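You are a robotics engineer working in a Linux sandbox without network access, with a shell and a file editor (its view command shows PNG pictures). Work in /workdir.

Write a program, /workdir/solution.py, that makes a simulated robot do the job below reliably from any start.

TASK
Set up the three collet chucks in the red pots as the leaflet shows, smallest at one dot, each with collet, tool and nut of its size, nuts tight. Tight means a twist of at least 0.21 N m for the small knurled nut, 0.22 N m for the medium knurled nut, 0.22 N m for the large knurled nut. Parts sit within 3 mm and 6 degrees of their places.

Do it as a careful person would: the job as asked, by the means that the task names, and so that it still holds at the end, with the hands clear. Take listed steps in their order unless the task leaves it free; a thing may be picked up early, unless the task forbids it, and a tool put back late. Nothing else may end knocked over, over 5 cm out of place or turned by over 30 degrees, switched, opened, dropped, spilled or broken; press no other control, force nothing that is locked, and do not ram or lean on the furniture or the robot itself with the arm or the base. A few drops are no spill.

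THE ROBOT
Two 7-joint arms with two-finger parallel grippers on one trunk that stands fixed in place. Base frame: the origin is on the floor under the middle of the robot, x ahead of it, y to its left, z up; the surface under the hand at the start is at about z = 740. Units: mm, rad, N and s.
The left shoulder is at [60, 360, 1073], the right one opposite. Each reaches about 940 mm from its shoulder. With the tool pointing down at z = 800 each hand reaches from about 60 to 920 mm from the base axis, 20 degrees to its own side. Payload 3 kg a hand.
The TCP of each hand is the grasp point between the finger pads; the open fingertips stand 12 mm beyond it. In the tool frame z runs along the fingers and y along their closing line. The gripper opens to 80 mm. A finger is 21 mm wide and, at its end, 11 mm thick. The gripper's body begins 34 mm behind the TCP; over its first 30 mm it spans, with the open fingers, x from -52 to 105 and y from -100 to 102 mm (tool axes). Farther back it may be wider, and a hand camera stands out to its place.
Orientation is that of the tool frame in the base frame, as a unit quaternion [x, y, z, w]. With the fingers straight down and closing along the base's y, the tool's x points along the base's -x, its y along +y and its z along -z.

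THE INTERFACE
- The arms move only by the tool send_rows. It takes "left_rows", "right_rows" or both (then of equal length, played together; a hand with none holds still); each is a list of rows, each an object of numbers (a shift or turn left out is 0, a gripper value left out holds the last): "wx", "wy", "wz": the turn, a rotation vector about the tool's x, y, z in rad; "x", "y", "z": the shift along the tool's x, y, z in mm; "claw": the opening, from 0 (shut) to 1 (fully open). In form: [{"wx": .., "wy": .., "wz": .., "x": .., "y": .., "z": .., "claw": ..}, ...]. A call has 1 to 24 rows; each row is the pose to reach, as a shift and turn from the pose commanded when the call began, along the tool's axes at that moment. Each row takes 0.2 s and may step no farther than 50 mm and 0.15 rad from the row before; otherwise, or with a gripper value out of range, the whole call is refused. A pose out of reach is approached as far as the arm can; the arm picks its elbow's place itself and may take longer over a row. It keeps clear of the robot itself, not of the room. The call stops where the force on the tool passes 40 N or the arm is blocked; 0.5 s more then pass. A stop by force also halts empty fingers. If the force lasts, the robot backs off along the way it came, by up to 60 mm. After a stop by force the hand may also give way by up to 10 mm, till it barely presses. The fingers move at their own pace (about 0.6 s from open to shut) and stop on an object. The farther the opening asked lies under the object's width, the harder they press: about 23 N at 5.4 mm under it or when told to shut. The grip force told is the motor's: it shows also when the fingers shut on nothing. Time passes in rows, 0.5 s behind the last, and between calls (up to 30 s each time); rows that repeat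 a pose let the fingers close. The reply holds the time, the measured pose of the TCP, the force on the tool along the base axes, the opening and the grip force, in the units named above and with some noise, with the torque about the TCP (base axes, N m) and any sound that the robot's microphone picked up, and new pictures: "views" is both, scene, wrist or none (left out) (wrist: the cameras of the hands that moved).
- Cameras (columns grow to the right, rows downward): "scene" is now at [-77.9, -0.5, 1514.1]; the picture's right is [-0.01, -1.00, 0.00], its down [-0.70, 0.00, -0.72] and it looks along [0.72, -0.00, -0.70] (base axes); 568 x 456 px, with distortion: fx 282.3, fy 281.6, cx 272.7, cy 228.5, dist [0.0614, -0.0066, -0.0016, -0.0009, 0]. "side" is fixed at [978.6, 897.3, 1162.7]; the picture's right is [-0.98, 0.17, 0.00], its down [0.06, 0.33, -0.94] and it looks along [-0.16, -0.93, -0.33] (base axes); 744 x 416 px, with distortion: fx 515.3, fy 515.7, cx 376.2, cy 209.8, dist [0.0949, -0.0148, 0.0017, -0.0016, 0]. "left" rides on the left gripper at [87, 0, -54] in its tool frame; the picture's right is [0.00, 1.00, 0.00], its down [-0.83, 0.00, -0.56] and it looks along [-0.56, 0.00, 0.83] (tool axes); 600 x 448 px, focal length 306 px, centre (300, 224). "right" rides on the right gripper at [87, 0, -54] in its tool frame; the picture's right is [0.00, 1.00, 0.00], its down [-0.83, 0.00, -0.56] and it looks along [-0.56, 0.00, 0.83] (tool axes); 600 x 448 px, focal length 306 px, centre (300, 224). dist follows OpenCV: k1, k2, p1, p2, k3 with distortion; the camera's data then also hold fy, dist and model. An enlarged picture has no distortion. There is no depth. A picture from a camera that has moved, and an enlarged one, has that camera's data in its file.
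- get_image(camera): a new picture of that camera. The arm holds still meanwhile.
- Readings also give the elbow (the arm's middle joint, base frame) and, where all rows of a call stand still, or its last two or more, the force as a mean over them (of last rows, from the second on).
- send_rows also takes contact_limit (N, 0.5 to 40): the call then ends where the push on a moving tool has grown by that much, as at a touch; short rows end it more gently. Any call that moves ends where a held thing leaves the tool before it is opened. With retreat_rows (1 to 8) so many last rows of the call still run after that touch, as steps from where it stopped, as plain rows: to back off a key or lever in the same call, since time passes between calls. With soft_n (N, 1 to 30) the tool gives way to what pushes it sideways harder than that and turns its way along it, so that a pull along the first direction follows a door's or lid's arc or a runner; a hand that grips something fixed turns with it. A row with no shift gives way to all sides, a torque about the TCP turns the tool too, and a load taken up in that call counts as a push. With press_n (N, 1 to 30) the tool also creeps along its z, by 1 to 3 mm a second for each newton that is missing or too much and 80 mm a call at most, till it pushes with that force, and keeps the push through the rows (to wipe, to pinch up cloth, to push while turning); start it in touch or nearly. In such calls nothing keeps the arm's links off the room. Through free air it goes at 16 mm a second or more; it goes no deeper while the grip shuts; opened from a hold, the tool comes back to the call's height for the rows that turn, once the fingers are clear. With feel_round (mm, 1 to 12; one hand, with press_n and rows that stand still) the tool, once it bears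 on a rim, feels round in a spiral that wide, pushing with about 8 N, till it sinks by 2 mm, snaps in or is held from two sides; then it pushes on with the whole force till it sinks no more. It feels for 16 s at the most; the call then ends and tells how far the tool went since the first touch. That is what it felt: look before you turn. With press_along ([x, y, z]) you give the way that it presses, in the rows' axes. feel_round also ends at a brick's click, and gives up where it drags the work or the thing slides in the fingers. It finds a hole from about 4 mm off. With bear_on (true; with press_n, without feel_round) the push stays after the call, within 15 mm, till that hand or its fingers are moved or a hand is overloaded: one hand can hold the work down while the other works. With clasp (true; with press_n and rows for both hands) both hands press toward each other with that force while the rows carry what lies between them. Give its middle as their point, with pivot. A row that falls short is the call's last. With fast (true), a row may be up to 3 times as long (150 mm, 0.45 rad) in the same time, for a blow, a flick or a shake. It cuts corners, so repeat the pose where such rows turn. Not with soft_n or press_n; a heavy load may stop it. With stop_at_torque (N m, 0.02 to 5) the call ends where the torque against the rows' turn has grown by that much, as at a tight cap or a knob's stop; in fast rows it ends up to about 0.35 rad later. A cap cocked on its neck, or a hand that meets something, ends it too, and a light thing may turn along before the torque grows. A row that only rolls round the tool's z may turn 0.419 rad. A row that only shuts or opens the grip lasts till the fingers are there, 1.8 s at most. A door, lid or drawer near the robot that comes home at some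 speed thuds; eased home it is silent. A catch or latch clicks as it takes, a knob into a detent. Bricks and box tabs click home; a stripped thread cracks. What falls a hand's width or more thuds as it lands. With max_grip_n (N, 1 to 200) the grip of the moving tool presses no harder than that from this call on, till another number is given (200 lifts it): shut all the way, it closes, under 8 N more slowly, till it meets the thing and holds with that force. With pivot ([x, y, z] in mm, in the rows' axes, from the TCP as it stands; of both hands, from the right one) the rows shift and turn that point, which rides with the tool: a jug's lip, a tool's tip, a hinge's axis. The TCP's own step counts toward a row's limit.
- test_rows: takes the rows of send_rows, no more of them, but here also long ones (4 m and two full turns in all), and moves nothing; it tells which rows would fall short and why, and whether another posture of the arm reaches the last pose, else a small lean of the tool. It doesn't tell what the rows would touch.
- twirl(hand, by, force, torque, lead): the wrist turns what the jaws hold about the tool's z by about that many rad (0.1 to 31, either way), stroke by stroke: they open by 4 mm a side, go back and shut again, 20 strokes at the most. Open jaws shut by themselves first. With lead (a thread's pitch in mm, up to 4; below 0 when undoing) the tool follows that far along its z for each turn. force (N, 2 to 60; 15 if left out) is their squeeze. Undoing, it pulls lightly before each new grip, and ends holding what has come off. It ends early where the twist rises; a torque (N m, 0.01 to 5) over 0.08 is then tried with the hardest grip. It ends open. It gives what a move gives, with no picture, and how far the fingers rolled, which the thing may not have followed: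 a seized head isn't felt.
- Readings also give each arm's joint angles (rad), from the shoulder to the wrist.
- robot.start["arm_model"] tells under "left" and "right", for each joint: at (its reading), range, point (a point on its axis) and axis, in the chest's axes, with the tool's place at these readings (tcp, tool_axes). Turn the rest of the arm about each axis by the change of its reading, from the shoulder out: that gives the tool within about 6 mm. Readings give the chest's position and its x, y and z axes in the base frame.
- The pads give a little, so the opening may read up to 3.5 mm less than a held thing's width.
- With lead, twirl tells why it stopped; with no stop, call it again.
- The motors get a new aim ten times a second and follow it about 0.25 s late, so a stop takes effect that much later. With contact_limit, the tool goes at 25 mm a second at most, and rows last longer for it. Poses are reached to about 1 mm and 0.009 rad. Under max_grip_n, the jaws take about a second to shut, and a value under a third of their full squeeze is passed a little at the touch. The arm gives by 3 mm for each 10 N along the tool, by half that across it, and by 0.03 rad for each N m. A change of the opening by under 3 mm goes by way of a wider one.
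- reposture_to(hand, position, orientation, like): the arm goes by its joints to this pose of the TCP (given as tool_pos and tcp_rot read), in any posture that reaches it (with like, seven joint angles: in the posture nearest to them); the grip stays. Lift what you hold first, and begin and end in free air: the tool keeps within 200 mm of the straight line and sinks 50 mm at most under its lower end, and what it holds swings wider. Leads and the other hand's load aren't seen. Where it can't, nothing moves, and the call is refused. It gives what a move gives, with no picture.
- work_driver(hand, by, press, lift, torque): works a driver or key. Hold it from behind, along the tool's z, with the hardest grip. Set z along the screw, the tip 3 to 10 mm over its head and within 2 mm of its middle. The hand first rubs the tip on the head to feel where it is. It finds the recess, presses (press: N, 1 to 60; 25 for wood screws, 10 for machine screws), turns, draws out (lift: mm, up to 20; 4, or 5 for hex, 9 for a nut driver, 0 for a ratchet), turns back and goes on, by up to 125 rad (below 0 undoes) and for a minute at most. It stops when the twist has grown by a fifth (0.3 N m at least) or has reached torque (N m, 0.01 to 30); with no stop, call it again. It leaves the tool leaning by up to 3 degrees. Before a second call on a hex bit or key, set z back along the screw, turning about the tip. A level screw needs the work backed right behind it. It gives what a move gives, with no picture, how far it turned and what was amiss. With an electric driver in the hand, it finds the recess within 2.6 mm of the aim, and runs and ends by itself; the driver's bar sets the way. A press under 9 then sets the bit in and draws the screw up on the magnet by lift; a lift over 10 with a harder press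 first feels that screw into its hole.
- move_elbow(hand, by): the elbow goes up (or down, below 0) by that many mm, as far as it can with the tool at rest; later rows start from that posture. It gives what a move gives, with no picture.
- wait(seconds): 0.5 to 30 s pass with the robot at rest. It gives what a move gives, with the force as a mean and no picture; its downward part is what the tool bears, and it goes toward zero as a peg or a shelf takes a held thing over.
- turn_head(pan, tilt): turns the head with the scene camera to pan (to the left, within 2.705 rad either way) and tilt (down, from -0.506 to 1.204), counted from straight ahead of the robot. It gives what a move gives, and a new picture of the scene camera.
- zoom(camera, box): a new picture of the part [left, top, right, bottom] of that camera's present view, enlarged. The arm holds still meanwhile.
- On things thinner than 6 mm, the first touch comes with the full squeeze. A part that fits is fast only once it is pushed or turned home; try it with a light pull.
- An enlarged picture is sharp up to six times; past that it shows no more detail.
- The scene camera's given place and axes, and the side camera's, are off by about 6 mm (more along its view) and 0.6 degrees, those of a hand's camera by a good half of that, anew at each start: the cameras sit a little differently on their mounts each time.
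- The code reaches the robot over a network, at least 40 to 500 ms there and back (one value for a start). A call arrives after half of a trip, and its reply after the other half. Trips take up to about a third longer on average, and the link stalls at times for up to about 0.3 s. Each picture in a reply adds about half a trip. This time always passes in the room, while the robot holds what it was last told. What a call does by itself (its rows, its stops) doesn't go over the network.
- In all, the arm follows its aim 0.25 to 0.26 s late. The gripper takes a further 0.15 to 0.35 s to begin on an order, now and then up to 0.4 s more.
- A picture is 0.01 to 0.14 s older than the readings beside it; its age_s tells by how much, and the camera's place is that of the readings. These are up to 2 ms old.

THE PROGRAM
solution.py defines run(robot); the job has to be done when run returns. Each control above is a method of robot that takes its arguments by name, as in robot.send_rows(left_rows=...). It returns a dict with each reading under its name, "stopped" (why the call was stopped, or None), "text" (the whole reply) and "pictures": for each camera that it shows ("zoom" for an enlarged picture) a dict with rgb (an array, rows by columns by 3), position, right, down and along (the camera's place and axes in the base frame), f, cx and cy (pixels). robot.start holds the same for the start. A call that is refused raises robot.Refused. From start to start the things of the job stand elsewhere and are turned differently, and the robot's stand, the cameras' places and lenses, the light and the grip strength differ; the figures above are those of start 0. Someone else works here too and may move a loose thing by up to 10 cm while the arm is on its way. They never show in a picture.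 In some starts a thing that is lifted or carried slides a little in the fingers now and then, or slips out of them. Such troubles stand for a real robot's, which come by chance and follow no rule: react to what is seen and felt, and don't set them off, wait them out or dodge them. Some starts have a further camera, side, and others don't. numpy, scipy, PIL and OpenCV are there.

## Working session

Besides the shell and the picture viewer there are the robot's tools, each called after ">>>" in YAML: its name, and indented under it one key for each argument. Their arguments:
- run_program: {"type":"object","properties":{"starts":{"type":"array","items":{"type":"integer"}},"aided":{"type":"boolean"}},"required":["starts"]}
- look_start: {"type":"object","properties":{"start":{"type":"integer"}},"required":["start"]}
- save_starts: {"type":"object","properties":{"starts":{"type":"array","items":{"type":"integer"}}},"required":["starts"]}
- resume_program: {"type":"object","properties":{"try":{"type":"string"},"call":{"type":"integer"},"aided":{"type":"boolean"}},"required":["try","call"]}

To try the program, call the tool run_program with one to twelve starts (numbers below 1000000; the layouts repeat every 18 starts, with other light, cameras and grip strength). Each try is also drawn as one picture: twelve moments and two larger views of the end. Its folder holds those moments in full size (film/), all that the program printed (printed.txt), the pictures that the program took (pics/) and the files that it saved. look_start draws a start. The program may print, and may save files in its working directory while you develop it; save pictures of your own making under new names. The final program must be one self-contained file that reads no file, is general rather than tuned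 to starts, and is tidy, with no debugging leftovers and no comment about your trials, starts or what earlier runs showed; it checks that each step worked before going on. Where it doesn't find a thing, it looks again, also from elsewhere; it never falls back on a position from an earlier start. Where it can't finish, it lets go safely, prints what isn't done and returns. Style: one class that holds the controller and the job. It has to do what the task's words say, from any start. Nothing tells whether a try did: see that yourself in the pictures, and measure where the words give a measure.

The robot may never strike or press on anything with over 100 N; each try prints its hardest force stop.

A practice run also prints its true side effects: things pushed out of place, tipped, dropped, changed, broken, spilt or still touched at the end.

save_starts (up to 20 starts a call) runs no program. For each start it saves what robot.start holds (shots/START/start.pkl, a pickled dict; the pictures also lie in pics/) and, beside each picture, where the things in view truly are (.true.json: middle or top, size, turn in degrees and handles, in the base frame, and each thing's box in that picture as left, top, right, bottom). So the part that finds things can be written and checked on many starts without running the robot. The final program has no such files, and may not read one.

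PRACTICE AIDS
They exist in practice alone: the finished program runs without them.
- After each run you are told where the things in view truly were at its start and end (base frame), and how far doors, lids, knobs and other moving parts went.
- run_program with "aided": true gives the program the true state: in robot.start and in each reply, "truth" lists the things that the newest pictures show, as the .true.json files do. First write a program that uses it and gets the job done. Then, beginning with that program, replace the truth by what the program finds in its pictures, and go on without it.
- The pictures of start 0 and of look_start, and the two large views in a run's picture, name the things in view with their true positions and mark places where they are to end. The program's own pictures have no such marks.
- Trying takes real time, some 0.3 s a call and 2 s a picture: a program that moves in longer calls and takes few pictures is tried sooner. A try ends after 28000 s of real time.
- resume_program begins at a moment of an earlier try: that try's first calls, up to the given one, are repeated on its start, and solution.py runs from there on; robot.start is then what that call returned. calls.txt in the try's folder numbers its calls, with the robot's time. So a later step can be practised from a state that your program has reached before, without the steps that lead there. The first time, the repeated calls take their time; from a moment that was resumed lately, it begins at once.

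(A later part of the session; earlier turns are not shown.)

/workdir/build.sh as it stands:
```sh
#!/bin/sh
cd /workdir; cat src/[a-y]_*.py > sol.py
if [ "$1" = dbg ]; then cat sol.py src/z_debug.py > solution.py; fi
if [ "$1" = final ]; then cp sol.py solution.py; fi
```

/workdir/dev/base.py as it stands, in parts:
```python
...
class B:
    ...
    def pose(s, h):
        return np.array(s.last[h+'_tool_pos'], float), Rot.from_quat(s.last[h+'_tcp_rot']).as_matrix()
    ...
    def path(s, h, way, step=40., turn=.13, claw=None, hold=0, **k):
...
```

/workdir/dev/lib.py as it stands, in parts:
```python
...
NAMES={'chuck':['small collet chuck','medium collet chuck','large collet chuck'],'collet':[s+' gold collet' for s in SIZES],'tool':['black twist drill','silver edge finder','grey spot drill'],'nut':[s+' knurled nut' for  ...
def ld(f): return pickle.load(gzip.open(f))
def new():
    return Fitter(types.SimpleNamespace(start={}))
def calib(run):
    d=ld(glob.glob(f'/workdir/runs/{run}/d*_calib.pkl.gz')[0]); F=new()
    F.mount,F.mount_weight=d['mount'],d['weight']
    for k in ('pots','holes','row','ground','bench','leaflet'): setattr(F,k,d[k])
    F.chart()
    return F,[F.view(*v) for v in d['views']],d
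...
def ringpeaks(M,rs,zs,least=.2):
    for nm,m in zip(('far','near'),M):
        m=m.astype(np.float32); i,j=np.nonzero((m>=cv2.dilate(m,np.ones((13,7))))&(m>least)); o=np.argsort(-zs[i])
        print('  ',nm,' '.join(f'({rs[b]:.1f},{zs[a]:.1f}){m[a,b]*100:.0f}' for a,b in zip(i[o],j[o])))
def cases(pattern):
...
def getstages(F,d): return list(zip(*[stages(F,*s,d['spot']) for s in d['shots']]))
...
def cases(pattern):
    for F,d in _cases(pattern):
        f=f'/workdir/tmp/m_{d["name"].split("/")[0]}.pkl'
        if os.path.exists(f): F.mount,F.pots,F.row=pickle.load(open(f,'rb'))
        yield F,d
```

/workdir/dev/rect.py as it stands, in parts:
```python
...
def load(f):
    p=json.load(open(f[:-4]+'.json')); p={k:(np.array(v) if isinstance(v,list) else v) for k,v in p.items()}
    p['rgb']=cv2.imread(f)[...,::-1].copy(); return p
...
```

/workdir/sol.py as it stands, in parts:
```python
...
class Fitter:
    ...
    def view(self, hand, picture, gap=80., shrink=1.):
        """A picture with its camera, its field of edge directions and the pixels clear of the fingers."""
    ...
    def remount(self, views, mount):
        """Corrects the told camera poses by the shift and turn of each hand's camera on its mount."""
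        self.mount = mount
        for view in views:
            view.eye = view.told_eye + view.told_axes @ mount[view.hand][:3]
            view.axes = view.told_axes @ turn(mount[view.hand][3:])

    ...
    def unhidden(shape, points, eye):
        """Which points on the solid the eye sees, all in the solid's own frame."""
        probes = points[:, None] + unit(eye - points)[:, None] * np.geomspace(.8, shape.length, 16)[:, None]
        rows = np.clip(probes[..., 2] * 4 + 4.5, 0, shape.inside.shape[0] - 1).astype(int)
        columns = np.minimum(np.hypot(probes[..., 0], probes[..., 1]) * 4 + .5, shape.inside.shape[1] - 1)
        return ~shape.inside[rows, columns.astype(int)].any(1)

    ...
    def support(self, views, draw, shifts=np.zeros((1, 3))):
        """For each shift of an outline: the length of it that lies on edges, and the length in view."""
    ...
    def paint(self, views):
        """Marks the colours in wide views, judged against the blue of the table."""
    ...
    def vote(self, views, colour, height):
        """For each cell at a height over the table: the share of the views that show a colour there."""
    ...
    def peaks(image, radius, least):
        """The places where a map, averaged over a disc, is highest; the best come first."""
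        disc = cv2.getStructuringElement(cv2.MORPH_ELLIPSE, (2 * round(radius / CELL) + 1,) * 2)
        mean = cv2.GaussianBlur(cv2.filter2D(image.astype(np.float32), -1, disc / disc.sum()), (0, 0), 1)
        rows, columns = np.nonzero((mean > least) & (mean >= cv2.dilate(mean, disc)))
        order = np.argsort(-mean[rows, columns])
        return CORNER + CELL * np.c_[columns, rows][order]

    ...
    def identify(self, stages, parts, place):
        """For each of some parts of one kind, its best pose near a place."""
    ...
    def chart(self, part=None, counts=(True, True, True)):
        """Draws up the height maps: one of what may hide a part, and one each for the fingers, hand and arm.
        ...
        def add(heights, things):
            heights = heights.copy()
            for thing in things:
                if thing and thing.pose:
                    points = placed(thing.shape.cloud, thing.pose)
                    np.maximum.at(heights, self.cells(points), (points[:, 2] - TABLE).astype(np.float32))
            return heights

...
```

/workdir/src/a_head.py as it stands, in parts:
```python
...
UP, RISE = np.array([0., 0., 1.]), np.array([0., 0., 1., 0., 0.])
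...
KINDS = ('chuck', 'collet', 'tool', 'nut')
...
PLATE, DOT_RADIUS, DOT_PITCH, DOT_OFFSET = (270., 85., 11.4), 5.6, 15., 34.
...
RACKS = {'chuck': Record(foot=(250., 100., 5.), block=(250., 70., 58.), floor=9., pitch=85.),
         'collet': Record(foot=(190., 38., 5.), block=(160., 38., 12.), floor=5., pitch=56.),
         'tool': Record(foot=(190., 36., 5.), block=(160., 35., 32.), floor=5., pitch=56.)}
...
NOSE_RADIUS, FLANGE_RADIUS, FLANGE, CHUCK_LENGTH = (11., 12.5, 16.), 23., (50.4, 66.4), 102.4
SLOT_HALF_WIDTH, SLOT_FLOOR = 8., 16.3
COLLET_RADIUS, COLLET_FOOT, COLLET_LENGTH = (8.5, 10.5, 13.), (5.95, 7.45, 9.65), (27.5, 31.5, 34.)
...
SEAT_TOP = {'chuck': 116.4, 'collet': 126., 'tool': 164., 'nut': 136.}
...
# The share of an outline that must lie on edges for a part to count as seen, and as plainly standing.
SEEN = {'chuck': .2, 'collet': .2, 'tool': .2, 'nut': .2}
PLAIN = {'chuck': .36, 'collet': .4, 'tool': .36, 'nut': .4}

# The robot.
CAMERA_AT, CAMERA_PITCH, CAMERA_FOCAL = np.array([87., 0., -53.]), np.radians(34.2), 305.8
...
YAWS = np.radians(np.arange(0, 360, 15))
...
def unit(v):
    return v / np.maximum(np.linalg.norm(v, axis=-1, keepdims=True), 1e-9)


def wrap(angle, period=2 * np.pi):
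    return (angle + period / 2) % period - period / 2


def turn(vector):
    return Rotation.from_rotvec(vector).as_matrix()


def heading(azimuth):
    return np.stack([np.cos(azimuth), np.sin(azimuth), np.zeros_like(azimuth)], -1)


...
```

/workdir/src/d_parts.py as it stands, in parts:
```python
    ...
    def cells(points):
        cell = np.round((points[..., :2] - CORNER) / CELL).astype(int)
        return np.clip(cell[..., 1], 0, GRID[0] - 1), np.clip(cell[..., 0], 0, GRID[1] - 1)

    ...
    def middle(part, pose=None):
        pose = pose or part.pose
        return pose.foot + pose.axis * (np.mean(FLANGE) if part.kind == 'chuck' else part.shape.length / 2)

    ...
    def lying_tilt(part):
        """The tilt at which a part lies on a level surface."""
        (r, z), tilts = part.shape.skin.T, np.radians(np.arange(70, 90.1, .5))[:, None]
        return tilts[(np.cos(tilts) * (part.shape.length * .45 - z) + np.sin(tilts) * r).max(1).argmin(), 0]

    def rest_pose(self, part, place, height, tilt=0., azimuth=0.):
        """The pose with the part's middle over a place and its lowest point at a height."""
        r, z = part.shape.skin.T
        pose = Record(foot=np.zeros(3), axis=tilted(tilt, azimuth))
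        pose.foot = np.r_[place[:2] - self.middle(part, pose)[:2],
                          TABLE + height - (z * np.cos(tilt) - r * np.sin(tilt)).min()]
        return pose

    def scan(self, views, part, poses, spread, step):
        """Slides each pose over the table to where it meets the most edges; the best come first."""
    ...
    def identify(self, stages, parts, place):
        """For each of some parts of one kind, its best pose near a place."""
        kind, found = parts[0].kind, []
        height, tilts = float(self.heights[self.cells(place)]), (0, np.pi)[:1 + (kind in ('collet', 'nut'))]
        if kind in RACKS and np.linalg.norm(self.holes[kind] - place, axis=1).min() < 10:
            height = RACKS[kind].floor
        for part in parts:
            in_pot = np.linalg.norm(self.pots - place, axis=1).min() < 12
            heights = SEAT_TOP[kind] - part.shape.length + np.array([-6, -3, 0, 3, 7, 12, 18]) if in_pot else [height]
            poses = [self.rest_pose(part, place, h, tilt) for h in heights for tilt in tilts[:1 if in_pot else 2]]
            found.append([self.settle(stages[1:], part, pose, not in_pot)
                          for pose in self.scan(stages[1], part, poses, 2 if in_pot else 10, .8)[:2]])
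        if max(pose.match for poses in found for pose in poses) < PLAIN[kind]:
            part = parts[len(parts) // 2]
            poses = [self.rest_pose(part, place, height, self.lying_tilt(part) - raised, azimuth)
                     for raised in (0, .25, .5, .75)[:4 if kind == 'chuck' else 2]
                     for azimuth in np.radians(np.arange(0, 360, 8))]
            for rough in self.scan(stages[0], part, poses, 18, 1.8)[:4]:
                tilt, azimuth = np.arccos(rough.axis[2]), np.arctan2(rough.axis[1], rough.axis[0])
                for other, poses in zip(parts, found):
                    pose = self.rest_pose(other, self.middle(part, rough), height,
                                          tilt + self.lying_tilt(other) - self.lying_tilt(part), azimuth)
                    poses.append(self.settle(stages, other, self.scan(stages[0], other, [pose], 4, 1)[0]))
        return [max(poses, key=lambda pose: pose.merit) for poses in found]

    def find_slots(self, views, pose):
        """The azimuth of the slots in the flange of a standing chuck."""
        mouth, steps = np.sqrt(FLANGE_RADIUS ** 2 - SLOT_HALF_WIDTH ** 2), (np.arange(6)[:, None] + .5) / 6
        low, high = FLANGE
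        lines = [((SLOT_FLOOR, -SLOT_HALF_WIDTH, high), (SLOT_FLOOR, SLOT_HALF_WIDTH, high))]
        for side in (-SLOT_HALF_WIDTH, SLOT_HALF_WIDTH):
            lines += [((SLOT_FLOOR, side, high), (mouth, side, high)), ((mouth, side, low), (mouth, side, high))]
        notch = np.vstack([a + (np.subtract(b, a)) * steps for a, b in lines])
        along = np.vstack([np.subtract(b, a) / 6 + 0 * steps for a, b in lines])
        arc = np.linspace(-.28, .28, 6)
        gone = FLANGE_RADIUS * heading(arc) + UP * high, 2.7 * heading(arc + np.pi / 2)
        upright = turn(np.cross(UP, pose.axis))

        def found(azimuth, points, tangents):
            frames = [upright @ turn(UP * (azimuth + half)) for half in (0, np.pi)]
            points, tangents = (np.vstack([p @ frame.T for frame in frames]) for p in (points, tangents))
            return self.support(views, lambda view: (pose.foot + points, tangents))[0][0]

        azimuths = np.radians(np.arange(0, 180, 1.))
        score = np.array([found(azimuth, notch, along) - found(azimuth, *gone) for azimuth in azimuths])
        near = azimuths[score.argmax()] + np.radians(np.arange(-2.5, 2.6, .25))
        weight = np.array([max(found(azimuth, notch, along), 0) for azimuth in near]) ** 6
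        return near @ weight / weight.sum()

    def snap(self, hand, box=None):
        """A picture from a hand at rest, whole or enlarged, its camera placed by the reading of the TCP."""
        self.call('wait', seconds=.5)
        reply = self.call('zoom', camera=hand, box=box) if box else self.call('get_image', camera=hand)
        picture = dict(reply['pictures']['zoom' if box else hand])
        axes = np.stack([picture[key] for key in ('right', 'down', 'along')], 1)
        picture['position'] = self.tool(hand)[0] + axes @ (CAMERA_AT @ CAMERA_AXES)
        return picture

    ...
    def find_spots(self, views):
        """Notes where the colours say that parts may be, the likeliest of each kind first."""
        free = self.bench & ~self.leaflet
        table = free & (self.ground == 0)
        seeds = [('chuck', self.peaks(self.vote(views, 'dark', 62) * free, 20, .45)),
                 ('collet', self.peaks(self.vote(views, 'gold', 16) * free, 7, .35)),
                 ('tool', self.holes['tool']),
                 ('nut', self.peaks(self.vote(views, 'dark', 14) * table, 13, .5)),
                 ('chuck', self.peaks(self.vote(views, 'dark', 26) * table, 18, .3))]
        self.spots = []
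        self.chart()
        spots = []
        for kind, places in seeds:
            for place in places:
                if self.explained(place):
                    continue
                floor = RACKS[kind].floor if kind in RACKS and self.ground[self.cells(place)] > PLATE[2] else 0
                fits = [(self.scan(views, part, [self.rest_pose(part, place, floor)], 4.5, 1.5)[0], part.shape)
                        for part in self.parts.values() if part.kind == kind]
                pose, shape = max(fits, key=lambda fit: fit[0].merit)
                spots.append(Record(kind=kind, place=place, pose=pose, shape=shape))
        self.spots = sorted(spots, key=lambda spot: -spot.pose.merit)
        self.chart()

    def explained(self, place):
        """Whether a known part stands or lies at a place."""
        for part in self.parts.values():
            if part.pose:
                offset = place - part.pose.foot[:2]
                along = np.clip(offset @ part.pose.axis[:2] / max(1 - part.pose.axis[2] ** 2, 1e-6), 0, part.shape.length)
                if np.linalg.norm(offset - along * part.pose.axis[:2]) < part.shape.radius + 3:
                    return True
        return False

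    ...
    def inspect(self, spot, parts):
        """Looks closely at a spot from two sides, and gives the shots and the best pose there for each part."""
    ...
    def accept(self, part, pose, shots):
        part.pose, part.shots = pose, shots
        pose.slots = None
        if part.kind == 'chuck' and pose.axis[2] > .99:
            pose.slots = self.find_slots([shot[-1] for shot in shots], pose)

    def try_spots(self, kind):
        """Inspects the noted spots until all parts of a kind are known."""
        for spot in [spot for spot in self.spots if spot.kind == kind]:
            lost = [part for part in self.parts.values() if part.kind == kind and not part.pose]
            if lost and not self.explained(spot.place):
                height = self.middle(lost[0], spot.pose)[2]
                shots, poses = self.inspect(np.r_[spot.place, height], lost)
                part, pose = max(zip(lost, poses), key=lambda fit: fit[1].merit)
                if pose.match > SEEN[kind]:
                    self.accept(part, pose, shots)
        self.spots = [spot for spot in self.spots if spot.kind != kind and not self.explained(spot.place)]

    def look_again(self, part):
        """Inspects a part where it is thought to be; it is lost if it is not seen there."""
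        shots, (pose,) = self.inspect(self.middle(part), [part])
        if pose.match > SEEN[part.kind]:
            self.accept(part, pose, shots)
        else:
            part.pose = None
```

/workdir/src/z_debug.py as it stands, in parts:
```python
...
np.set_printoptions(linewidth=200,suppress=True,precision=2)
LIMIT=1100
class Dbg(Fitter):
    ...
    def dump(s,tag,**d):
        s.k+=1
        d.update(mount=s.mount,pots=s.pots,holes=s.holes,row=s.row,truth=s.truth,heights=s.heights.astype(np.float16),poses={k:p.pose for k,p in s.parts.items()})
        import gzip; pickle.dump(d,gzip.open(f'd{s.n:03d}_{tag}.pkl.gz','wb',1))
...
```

View /workdir/tmp/a.png

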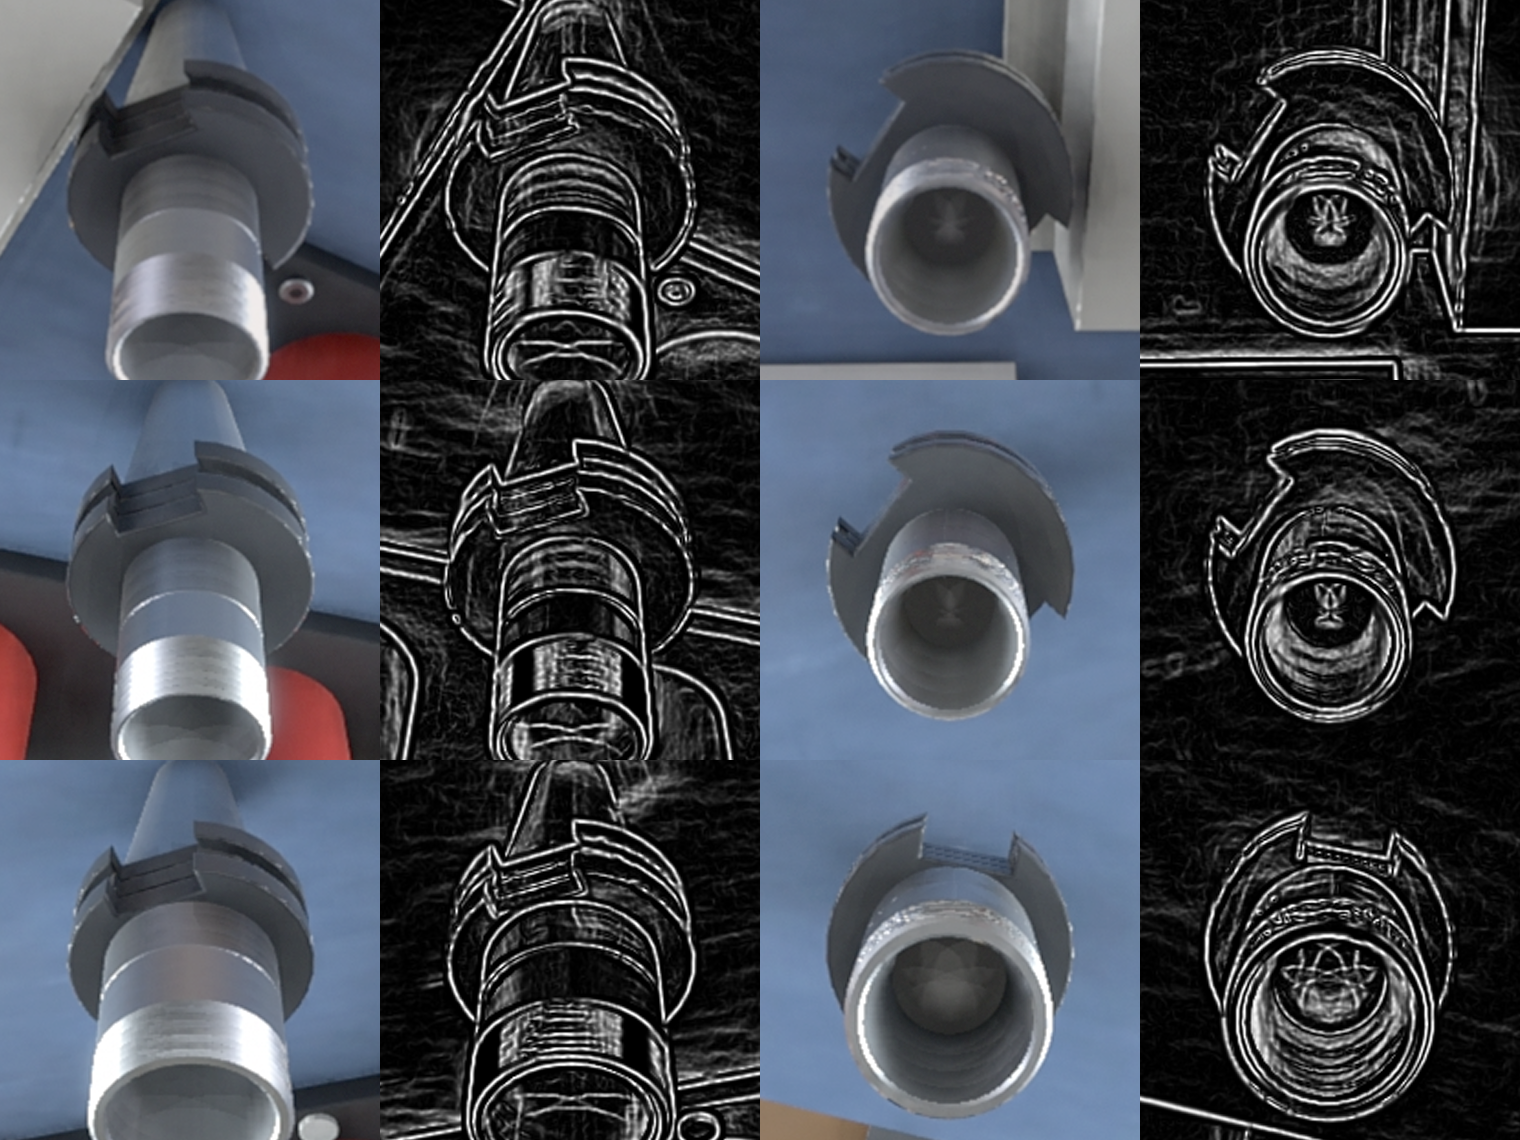

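```bash
cd /workdir && export OMP_NUM_THREADS=1 OPENBLAS_NUM_THREADS=1 && ./build.sh && cd dev && cat > u10.py <<'E'
from lib import *
out=[]
for F,d in cases('017_start*'):
    key=d['keys'][0]; t=d['truth'][NAMES[key[0]][key[1]]]
    if key[0]!='chuck' or t['tilt']>3: continue
    F.chart(); st=getstages(F,d); part=F.parts[key]; p=F.identify(st,[part],d['spot'][:2])[0]
    for v in st[2]: v.picture=None
    out.append((d['name'],key,st[2],p,t['yaw']+90))
pickle.dump(out,open('../tmp/slots.pkl','wb'))
F=new()
W=np.arange(6,11,.2); R=np.arange(13,20,.2); Z=np.arange(48,69,.4)
mw=np.zeros((len(Z),len(W))); mr=np.zeros((len(Z),len(R))); n=0
for name,key,V,p,yaw in out:
  for v in V:
    s=v.eye-p.foot
    for a in np.radians([yaw,yaw+180]):
        if heading(a)@unit(s*(1,1,0))<.5: continue
        n+=1; e,f=heading(a),heading(a+np.pi/2)
        for i,z in enumerate(Z):
            for j,w in enumerate(W):
                P=np.array([p.foot+UP*z+e*r+f*w*sd for r in (17.5,18.5,19.5,20.5) for sd in (-1,1)])
                fo,to=F.support([v],lambda v:(P,np.tile(e,(8,1)))); mw[i,j]+=fo[0]/to[0]
            for j,r in enumerate(R):
                P=np.array([p.foot+UP*z+e*r+f*w for w in np.arange(-6,6.1,2)])
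                fo,to=F.support([v],lambda v:(P,np.tile(f,(7,1)))); mr[i,j]+=fo[0]/to[0]
print(n)
ringpeaks([mw/n,mr/n][:1],W,Z,.2); ringpeaks([mr/n],R,Z,.2)
for z in (50.4,66.4):
    i=np.argmin(abs(Z-z)); print(z,(mw[i]/n*100).round().astype(int),(mr[i]/n*100).round().astype(int))
E
timeout 500 python3 u10.py
```

```text
21
   far (8.4,66.4)31 (8.0,51.6)31
   far (16.0,66.4)35 (17.8,63.2)23 (17.0,62.0)23 (15.4,59.6)34 (16.8,56.4)29 (15.0,54.0)32 (17.8,53.2)36 (16.2,50.8)47 (14.4,48.0)46
50.4 [ -1   0   1   2   1   1   2   3   6  11  18  23  23  17   8   1  -5  -8 -10 -10  -9  -9 -11 -11 -11] [12 10  8  7  7  9 13 19 22 20 16 12 13 22 35 44 44 34 19  9  6  7  8  9  7  4  2  0  0  1  2  3  3  4  5]
66.4 [-5 -6 -7 -7 -5 -4 -2  3 10 18 24 28 31 29 23 14  5 -2 -5 -7 -8 -8 -8 -8 -7] [ 8  6  6  7  7  8  8  7  7  6  7 10 17 26 34 35 30 27 26 20 15 12  9  6  5  6  7  6  6  5  5  5  7 10 12]
```

```bash
cd /workdir && export OMP_NUM_THREADS=1 OPENBLAS_NUM_THREADS=1 && python3 - <<'E'
import re
s=open('src/d_parts.py').read()
a=s.index('    def find_slots'); b=s.index('    def snap')
s=s[:a]+'''    def find_slots(self, views, part, pose):
        """The azimuth of the slots in the flange of a standing chuck: where their edges show and the rims do not."""
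        half, steps = SLOT_HALF_WIDTH, (np.arange(6)[:, None] + .5) / 6
        mouth, arc = np.sqrt(FLANGE_RADIUS ** 2 - half ** 2), np.linspace(-.28, .28, 6)
        corners = np.array([(mouth, -half, 0), (SLOT_FLOOR, -half, 0), (SLOT_FLOOR, half, 0), (mouth, half, 0)])
        lines = [(a + UP * z, b + UP * z) for z in FLANGE for a, b in zip(corners, corners[1:])]
        lines += [(corner + UP * FLANGE[0], corner + UP * FLANGE[1]) for corner in corners[::3]]
        notch = np.vstack([a + (b - a) * steps for a, b in lines]), np.repeat([(b - a) / 6 for a, b in lines], 6, 0)
        rims = (np.vstack([FLANGE_RADIUS * heading(arc) + UP * z for z in np.add(FLANGE, (.6, -.7))]),
                2.7 * np.tile(heading(arc + np.pi / 2), (2, 1)))
        upright = turn(np.cross(UP, pose.axis))

        def found(azimuth, points, tangents):
            def draw(view):
                eye = (view.eye - pose.foot) @ frame
                top = points * (1, 1, 0) + UP * np.maximum(points[:, 2:], FLANGE[1])
                seen = self.unhidden(part.shape, top, eye) & ((points[:, 2] > FLANGE[1] - 1) | (eye[0] > abs(eye[1])))
                return pose.foot + points[seen] @ frame.T, tangents[seen] @ frame.T

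            length = 0
            for frame in (upright @ turn(UP * azimuth), upright @ turn(UP * (azimuth + np.pi))):
                on_edges, total = self.support(views, draw)
                length += on_edges[0] - .15 * total[0]
            return length

        azimuths = np.radians(np.arange(0, 180, 1.5))
        score = np.array([found(azimuth, *notch) - found(azimuth, *rims) for azimuth in azimuths])
        near = azimuths[score.argmax()] + np.radians(np.arange(-3, 3.1, .25))
        self.slot_score = score
        return near[np.convolve([found(azimuth, *notch) for azimuth in near], np.hanning(9), 'same').argmax()]

'''+s[b:]
s=s.replace("self.find_slots([shot[-1] for shot in shots], pose)","self.find_slots([shot[-1] for shot in shots], part, pose)")
open('src/d_parts.py','w').write(s)
s=open('src/a_head.py').read()
s=s.replace("SLOT_HALF_WIDTH, SLOT_FLOOR = 8., 16.3","SLOT_HALF_WIDTH, SLOT_FLOOR = 8.3, 16.1")
open('src/a_head.py','w').write(s)
E
./build.sh; cd dev; cat > u11.py <<'E'
from lib import *
F=new()
for name,key,V,p,yaw in pickle.load(open('../tmp/slots.pkl','rb')):
    t=time.process_time(); a=np.degrees(F.find_slots(V,F.parts[key],p)); s=F.slot_score; az=np.arange(0,180,1.5)
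    far=abs(wrap(az-a,180))>10
    print(name,key[1],f'{wrap(a-yaw,180):.1f} best {s.max():.1f} second {s[far].max():.1f} t {time.process_time()-t:.1f}', [round(float(wrap(np.degrees(np.arctan2(*(v.eye-p.foot)[1::-1]))-yaw,180))) for v in V])
E
timeout 300 python3 u11.py
```

```text
017_start0/d090 0 -0.2 best 6.1 second -28.8 t 0.7 [6, -23]
017_start0/d099 1 0.0 best 14.9 second -10.6 t 0.9 [-57, -27]
017_start0/d108 2 -0.2 best 12.9 second -21.3 t 0.8 [-10, -41]
017_start11/d097 1 0.8 best 29.0 second -1.8 t 0.8 [-25, -53]
017_start11/d106 2 0.8 best 10.5 second -6.3 t 0.8 [47, 82]
017_start17/d088 0 -0.5 best 24.6 second -7.1 t 0.8 [13, 44]
017_start4/d088 0 0.0 best 23.0 second -5.7 t 0.9 [65, -84]
017_start4/d097 1 0.8 best 27.1 second -1.6 t 0.7 [-24, -55]
017_start4/d106 2 -0.8 best 28.2 second 0.9 t 0.6 [36, 64]
017_start7/d088 0 -0.2 best 38.0 second -8.8 t 0.8 [-5, 28]
017_start7/d097 1 -0.2 best 27.0 second -2.9 t 0.7 [84, 70]
017_start8/d089 0 0.5 best 23.9 second -2.7 t 0.9 [49, 79]
017_start8/d098 1 -0.5 best 18.9 second -7.8 t 0.9 [-19, -52]
017_start8/d107 2 0.8 best 25.1 second -5.3 t 0.9 [-19, 9]
```

```bash
cd /workdir && export OMP_NUM_THREADS=1 OPENBLAS_NUM_THREADS=1 && python3 - <<'E'
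s=open('src/d_parts.py').read()
s=s.replace("        self.slot_score = score\n","")
s=s.replace('''        height, tilts = float(self.heights[self.cells(place)]), (0, np.pi)[:1 + (kind in ('collet', 'nut'))]
        if kind in RACKS and np.linalg.norm(self.holes[kind] - place, axis=1).min() < 10:
            height = RACKS[kind].floor
        for part in parts:
            in_pot = np.linalg.norm(self.pots - place, axis=1).min() < 12
            heights = SEAT_TOP[kind] - part.shape.length + np.array([-6, -3, 0, 3, 7, 12, 18]) if in_pot else [height]
''','''        height, tilts = float(self.heights[self.cells(place)]), (0, np.pi)[:1 + (kind in ('collet', 'nut'))]
        in_pot = np.linalg.norm(self.pots - place, axis=1).min() < 12
        in_rack = kind in RACKS and np.linalg.norm(self.holes[kind] - place, axis=1).min() < 8
        for part in parts:
            heights = [RACKS[kind].floor if in_rack else height]
            if in_pot:
                heights = SEAT_TOP[kind] - part.shape.length + np.array([-6, -3, 0, 3, 7, 12, 18])
''')
s=s.replace("if max(pose.match for poses in found for pose in poses) < PLAIN[kind]:","if max(pose.match for poses in found for pose in poses) < PLAIN and not (in_rack and kind == 'tool'):")
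s=s.replace("free = self.bench & ~self.leaflet","free = (cv2.erode(self.bench.astype(np.uint8), np.ones((15, 15), np.uint8)) > 0) & ~self.leaflet")
a=s.index('    def try_spots'); b=s.index('    def look_again')
s=s[:a]+'''    def try_spots(self, kind):
        """Inspects the noted spots until all parts of a kind are known."""
        parts = [part for part in self.parts.values() if part.kind == kind]
        for spot in [spot for spot in self.spots if spot.kind == kind]:
            if not all(part.pose for part in parts) and not self.explained(spot.place):
                shots, poses = self.inspect(np.r_[spot.place, self.middle(parts[1], spot.pose)[2]], parts)
                part, pose = max(zip(parts, poses), key=lambda fit: fit[1].merit)
                if pose.match > (PLAIN if part.pose else SEEN) and not part.done:
                    self.accept(part, pose, shots)
        self.spots = [spot for spot in self.spots if spot.kind != kind and not self.explained(spot.place)]

'''+s[b:]
s=s.replace("SEEN[part.kind]","SEEN")
open('src/d_parts.py','w').write(s)
s=open('src/a_head.py').read()
a=s.index("SEEN = {"); b=s.index("# The robot.")
s=s[:a]+"SEEN, PLAIN = .25, .3\n\n"+s[b:]
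open('src/a_head.py','w').write(s)
E
sed -i 's/^LIMIT=1100/LIMIT=2400/' src/z_debug.py; ./build.sh dbg; cd dev; cat > u12.py <<'E'
from lib import *
for run in sorted(glob.glob('/workdir/runs/017_*')):
    run=os.path.basename(run); F,V,d=calib(run); F.mount,F.pots,F.row=pickle.load(open(f'/workdir/tmp/m_{run}.pkl','rb')); V=V[:12]; F.remount(V,F.mount); F.paint(V)
    T=ld(sorted(glob.glob(f'/workdir/runs/{run}/d*_insp.pkl.gz'))[-1])['truth']; TT={}
    for f in sorted(glob.glob(f'/workdir/runs/{run}/d*_insp.pkl.gz')): TT.update(ld(f)['truth'])
    t=time.process_time(); F.find_spots(V); print(run,f'{time.process_time()-t:.1f}s')
    for k in KINDS:
        o=[]
        for s in F.spots:
            if s.kind!=k: continue
            ds=[np.linalg.norm(s.place-TT[n]['centre'][:2]) for n in NAMES[k]]; i=np.argmin(ds)
            o.append(f'{s.pose.merit:.0f}'+(f'*{i}({ds[i]:.0f}'+('L' if TT[NAMES[k][i]]['tilt']>5 else '')+')' if ds[i]<35 else f'@{s.place[0]:.0f},{s.place[1]:.0f}'))
        print('  ',k,' '.join(o))
E
timeout 500 python3 u12.py
```

```text
017_start0 4.0s
   chuck 968*1(3) 909*1(0) 561*0(2) 461*2(1) -206@830,354 -244@882,-302 -254@262,186 -305@846,270 -320@654,-298 -446@850,190
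   collet 596*2(1) 472*1(1) 290*0(0)
   tool 189*2(0) 142*0(0) 101*1(0)
   nut 633*1(1) 397*2(7) 277*0(1)
017_start11 4.6s
   chuck 793*2(4) 776*2(3) 640*1(1) 542*1(4) -297@426,298 -303@594,298 -318@510,298 -353@390,-98 -491@422,-256 -508@396,-158 -535*0(5L) -764*0(8L)
   collet 422*2(0) 295*1(1) 160*0(0)
   tool 151*0(1) 142*2(1) 76*1(1)
   nut 667*1(1) 560*0(3) 122*2(8) -164@594,82 -220@558,236
017_start17 3.7s
   chuck 411*0(1) 47*0(8) -98@950,8 -183*2(10L) -320@426,300 -323@420,-412 -334@596,298 -356@510,298 -437@378,-236 -612@436,-142 -830*1(5L)
   collet 402*2(1) 320*1(0) 201*0(2)
   tool 154*2(1) 141*0(1) 66*1(1)
   nut 723*1(1) 635*2(5) 345*0(2) -72@360,438 -288@632,178
017_start4 3.7s
   chuck 624*2(5) 584*2(3) 459*0(4) 443*1(4) 366*0(4) 203*1(7) -376@476,200 -437@644,200 -437@560,200 -540@414,-208 -550@432,-350
   collet 640*2(1) 265*1(1) 161*0(1)
   tool 86*2(0) 77*0(0) 65*1(0)
   nut 770*1(2) 213*0(2) 158*2(8) -210@656,138
017_start7 4.4s
   chuck 786*1(2) 738*0(1) 195*1(8) 63*0(9) -377@694,248 -406@524,248 -421@610,248 -593@520,-324 -629@678,-226 -637@526,-234 -643*2(6L) -709@498,-152
   collet 349*2(0) 290*1(1) 246*0(2) -32@776,620 -32@830,618 -33@802,620 -38@746,622
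   tool 118*0(1) 113*1(1) 94*2(1)
   nut 792*1(4) 660*2(5) 643*0(1) -258@480,114
017_start8 3.6s
   chuck 594*1(3) 554*2(2) 381*0(1) 366*0(3) 100*1(7) -293*2(15) -406@432,-22 -549@432,-226 -564@448,-92
   collet 311*1(1) 221*0(0) -29*2(5L)
   tool 137*0(0) 130*2(0) 69*1(0)
   nut 602*1(0) 537*0(1) 514*2(6) -218@522,306
```

```bash
cd /workdir && export OMP_NUM_THREADS=1 OPENBLAS_NUM_THREADS=1 && python3 - <<'E'
s=open('src/d_parts.py').read()
a=s.index('        spots = []\n        for kind, places in seeds'); b=s.index('    def explained')
s=s[:a]+'''        spots = []
        for kind, places in seeds:
            for place in places:
                if self.explained(place) or any(np.linalg.norm(place - spot.place) < 12 for spot in spots):
                    continue
                floor = RACKS[kind].floor if kind in RACKS and self.ground[self.cells(place)] > PLATE[2] else 0
                parts = [part for part in self.parts.values() if part.kind == kind]
                fits = [(self.scan(views, part, [self.rest_pose(part, place, floor)], 4.5, 1.5)[0], part) for part in parts]
                if not floor and max(pose.merit for pose, _ in fits) < 0:
                    poses = [self.rest_pose(parts[1], place, 0, self.lying_tilt(parts[1]), yaw) for yaw in YAWS]
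                    fits.append((self.scan(views, parts[1], poses, 8, 2)[0], parts[1]))
                pose, part = max(fits, key=lambda fit: fit[0].merit)
                spots.append(Record(kind=kind, place=place, pose=pose, shape=part.shape))
        self.spots = sorted(spots, key=lambda spot: -spot.pose.merit)
        self.chart()

'''+s[b:]
open('src/d_parts.py','w').write(s)
E
./build.sh dbg; cd dev; timeout 500 python3 u12.py | grep -v tool
```

```text
017_start0 6.3s
   chuck 909*1(0) 561*0(2) 461*2(1) -89@882,-302 -213@262,186 -320@654,-298
   collet 596*2(1) 472*1(1) 290*0(0)
   nut 633*1(1) 397*2(7) 277*0(1)
017_start11 5.7s
   chuck 776*2(3) 542*1(4) -297@426,298 -303@594,298 -313*0(8L) -318@510,298
   collet 422*2(0) 295*1(1) 160*0(0)
   nut 667*1(1) 560*0(3) 122*2(8) -100@558,236
017_start17 8.4s
   chuck 411*0(1) -14*2(10L) -98@950,8 -320@426,300 -334@596,298 -356@510,298
   collet 402*2(1) 320*1(0) 201*0(2)
   nut 723*1(1) 635*2(5) 345*0(2) -38@360,438 -107@632,178
017_start4 3.3s
   chuck 584*2(3) 443*1(4) 366*0(4) -376@476,200 -437@644,200 -437@560,200
   collet 640*2(1) 265*1(1) 161*0(1)
   nut 770*1(2) 213*0(2) 158*2(8)
017_start7 9.7s
   chuck 786*1(2) 738*0(1) -346@678,-226 -377@694,248 -406@524,248 -421@610,248
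   collet 349*2(0) 290*1(1) 246*0(2) -28@830,618 -28@776,620 -32@802,620 -32@746,622
   nut 792*1(4) 660*2(5) 643*0(1) -213@480,114
017_start8 5.3s
   chuck 594*1(3) 554*2(2) 366*0(3) -293*2(15)
   collet 311*1(1) 221*0(0) 110*2(5L)
   nut 602*1(0) 537*0(1) 514*2(6)
```

```bash
cd /workdir && export OMP_NUM_THREADS=1 OPENBLAS_NUM_THREADS=1 && python3 - <<'E'
s=open('src/d_parts.py').read()
a=s.index("        seeds = [('chuck'"); b=s.index('    def explained')
s=s[:a]+'''        seeds = [('chuck', self.peaks(self.vote(views, 'dark', 26) * table, 18, .3)),
                 ('chuck', self.peaks(self.vote(views, 'dark', 62) * free, 20, .45)),
                 ('collet', self.peaks(self.vote(views, 'gold', 16) * free, 7, .35)),
                 ('tool', self.holes['tool']),
                 ('nut', self.peaks(self.vote(views, 'dark', 14) * table, 13, .5))]
        self.spots = []
        self.chart()
        spots = []
        for kind, places in seeds:
            for place in places:
                floor = RACKS[kind].floor if kind in RACKS and self.ground[self.cells(place)] > PLATE[2] else 0
                fits = [(self.scan(views, part, [self.rest_pose(part, place, floor)], 4.5, 1.5)[0], part.shape)
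                        for part in self.parts.values() if part.kind == kind]
                pose, shape = max(fits, key=lambda fit: fit[0].merit)
                spots.append(Record(kind=kind, place=place, pose=pose, shape=shape))
        standing = [spot for spot in spots if spot.pose.merit > 0]
        self.spots = sorted(standing, key=lambda spot: -spot.pose.merit) + [
            spot for spot in spots if all(np.linalg.norm(spot.place - other.place) > 20 for other in standing)]
        self.spots = [spot for spot in self.spots if not self.explained(spot.place)]
        self.chart()

'''+s[b:]
open('src/d_parts.py','w').write(s)
E
./build.sh dbg; cd dev; timeout 500 python3 u12.py | grep -v tool
```

```text
017_start0 4.0s
   chuck 968*1(3) 909*1(0) 561*0(2) 461*2(1) -244@882,-302 -320@654,-298 -254@262,186
   collet 596*2(1) 472*1(1) 290*0(0)
   nut 633*1(1) 397*2(7) 277*0(1)
017_start11 4.4s
   chuck 793*2(4) 776*2(3) 640*1(1) 542*1(4) -535*0(5L) -764*0(8L) -303@594,298 -297@426,298 -318@510,298
   collet 422*2(0) 295*1(1) 160*0(0)
   nut 667*1(1) 560*0(3) 122*2(8) -220@558,236
017_start17 4.3s
   chuck 411*0(1) 47*0(8) -830*1(5L) -183*2(10L) -98@950,8 -356@510,298 -320@426,300 -334@596,298
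   collet 402*2(1) 320*1(0) 201*0(2)
   nut 723*1(1) 635*2(5) 345*0(2) -288@632,178 -72@360,438
017_start4 4.1s
   chuck 624*2(5) 584*2(3) 459*0(4) 443*1(4) 366*0(4) 203*1(7) -437@644,200 -437@560,200 -376@476,200
   collet 640*2(1) 265*1(1) 161*0(1)
   nut 770*1(2) 213*0(2) 158*2(8)
017_start7 4.7s
   chuck 786*1(2) 738*0(1) 195*1(8) 63*0(9) -643*2(6L) -629@678,-226 -377@694,248 -406@524,248 -421@610,248
   collet 349*2(0) 290*1(1) 246*0(2) -38@746,622 -32@776,620 -33@802,620 -32@830,618
   nut 792*1(4) 660*2(5) 643*0(1) -258@480,114
017_start8 3.8s
   chuck 594*1(3) 554*2(2) 381*0(1) 366*0(3) 100*1(7)
   collet 311*1(1) 221*0(0) -29*2(5L)
   nut 602*1(0) 537*0(1) 514*2(6)
```

>>> run_program:
  starts: [1,3]
  aided: true

```text
start 1: the program ran to its end; ended at 2429 s after 688 calls; force stops 0; side effects: none; picture: runs/018_start1/film.png
truly, at the start (base frame, mm): small collet chuck middle [598.0, 212.0, 791.0], turned -50.0 degrees; small gold collet middle [591.0, -215.0, 754.0], turned -178.0 degrees; black twist drill middle [760.0, -286.0, 778.0], turned -90.0 degrees; medium collet chuck middle [790.0, 105.0, 791.0], turned -112.0 degrees; medium gold collet middle [790.0, -407.0, 756.0], turned -130.0 degrees; silver edge finder middle [760.0, -174.0, 780.0], turned -50.0 degrees; large collet chuck middle [518.0, 15.0, 791.0], turned 88.0 degrees; large gold collet middle [511.0, -97.0, 757.0], turned 169.0 degrees; grey spot drill middle [760.0, -230.0, 781.0], turned -10.0 degrees; small knurled nut middle [540.0, -313.0, 751.0], turned 72.0 degrees; medium knurled nut middle [505.0, -152.0, 751.0], turned -60.0 degrees; large knurled nut middle [530.0, -231.0, 751.0], turned -63.0 degrees
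truly, at the end (base frame, mm): small collet chuck middle [670.0, 140.0, 805.0], turned -91.0 degrees; small gold collet middle [670.0, 140.0, 852.0], turned 15.0 degrees; black twist drill middle [670.0, 140.0, 871.0], turned -84.0 degrees; medium collet chuck middle [670.0, 50.0, 805.0], turned -90.0 degrees; medium gold collet middle [669.0, 50.0, 850.0], turned -129.0 degrees; silver edge finder middle [670.0, 50.0, 869.0], turned -50.0 degrees; large collet chuck middle [670.0, -40.0, 805.0], turned 91.0 degrees; large gold collet middle [669.0, -40.0, 849.0], turned 172.0 degrees; grey spot drill middle [670.0, -40.0, 868.0], turned -9.0 degrees; small knurled nut middle [670.0, 140.0, 859.0], turned -142.0 degrees; medium knurled nut middle [670.0, 50.0, 859.0], turned -74.0 degrees; large knurled nut middle [670.0, -40.0, 859.0], turned -79.0 degrees; leaflet middle [975.0, -19.0, 873.0], turned -103.0 degrees
 -0.7, -0.7] 41.9 ngers rolled: 6.807 strokes: 5 stopped: it turns too hard, or the strokes slip, at about 0.30 N m
[682 2349s] insp nut [670. 140. 860.] 0:0.43/46 cpu 0.6
[682 2349s]  = small nut [670.47 140.07 859.56] tilt 0.3 m 0.43 ERR [0.5 0.1 0.6] ttilt 0
[688 2429s]    twirl  None [669.4, 139.6, 874.5] [-0.4, 0.1, -0.4] 42.0 ngers rolled: 18.675 strokes: 7
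TIME
                                                                                                                                                                                                                                                                                                                                                                                                                                                                                                                                                                                                                                                                                                                                                                                                                                                                                                                                                                                                                                                                                                                                                                                                                                                                                                                                                                                                                                                                                                                                                                                                                                                                                                                                                                                                                                                                                                                                                                                                                                                                                                                                                                                    
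END 688 2429.1 +++++++++-++

start 3: the program ran to its end; ended at 338 s after 198 calls; force stops 0; side effects: none; picture: runs/018_start3/film.png
truly, at the start (base frame, mm): small collet chuck middle [749.0, 29.0, 791.0], turned -92.0 degrees; small gold collet middle [632.0, -239.0, 754.0], turned -29.0 degrees; black twist drill middle [710.0, -336.0, 778.0], turned -90.0 degrees; medium collet chuck middle [801.0, 163.0, 791.0], turned 19.0 degrees; medium gold collet middle [658.0, -335.0, 756.0], turned -157.0 degrees; silver edge finder middle [710.0, -224.0, 780.0], turned -50.0 degrees; large collet chuck middle [576.0, 151.0, 791.0], turned 87.0 degrees; large gold collet middle [719.0, -142.0, 757.0], turned 166.0 degrees; grey spot drill middle [710.0, -280.0, 781.0], turned -10.0 degrees; small knurled nut middle [518.0, -388.0, 751.0], turned -79.0 degrees; medium knurled nut middle [485.0, -61.0, 751.0], turned 178.0 degrees; large knurled nut middle [532.0, -313.0, 751.0], turned -70.0 degrees; leaflet middle [984.0, 31.0, 873.0], turned -94.0 degrees
truly, at the end (base frame, mm): small collet chuck middle [620.0, 90.0, 805.0], turned -90.0 degrees; small gold collet middle [632.0, -239.0, 754.0], turned -29.0 degrees; black twist drill middle [710.0, -336.0, 778.0], turned -90.0 degrees; medium collet chuck middle [620.0, 0.0, 805.0], turned 90.0 degrees; medium gold collet middle [658.0, -335.0, 756.0], turned -157.0 degrees; silver edge finder middle [710.0, -224.0, 780.0], turned -50.0 degrees; large collet chuck middle [620.0, -90.0, 805.0], turned 90.0 degrees; large gold collet middle [719.0, -142.0, 757.0], turned 166.0 degrees; grey spot drill middle [710.0, -280.0, 781.0], turned -10.0 degrees; small knurled nut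 middle [518.0, -388.0, 751.0], turned -79.0 degrees; medium knurled nut middle [485.0, -61.0, 751.0], turned 178.0 degrees; large knurled nut middle [532.0, -313.0, 751.0], turned -70.0 degrees
  -1.57  -0.  ]
[188 318s] insp chuck [620. -90. 812.] 2:0.44/150 cpu 1.1
[188 318s]  = large chuck [620.59 -90.37 805.  ] tilt 0.2 m 0.44 ERR [ 0.6 -0.4 -0. ] ttilt 0 slots -0.5 true 0.0
Giving up: row 1 steps farther than a row can; nothing moved
Not done: small collet, medium collet, large collet, small tool, medium tool, large tool, small nut, medium nut, large nut
                                                                                                                                                                                                                                                                                                                                                                                                                                                                                                                                                                                                                                                                                                                                                                                                                                                                                                                                                                                                                                                                                                                                                                                                                                                                                                                                                                                                                                                                                                                                                                                                                                                                                                                                                                                                                                                                                                         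                                                                                                                                                                                                                                                                           
END 197 338.0 +++---------
```

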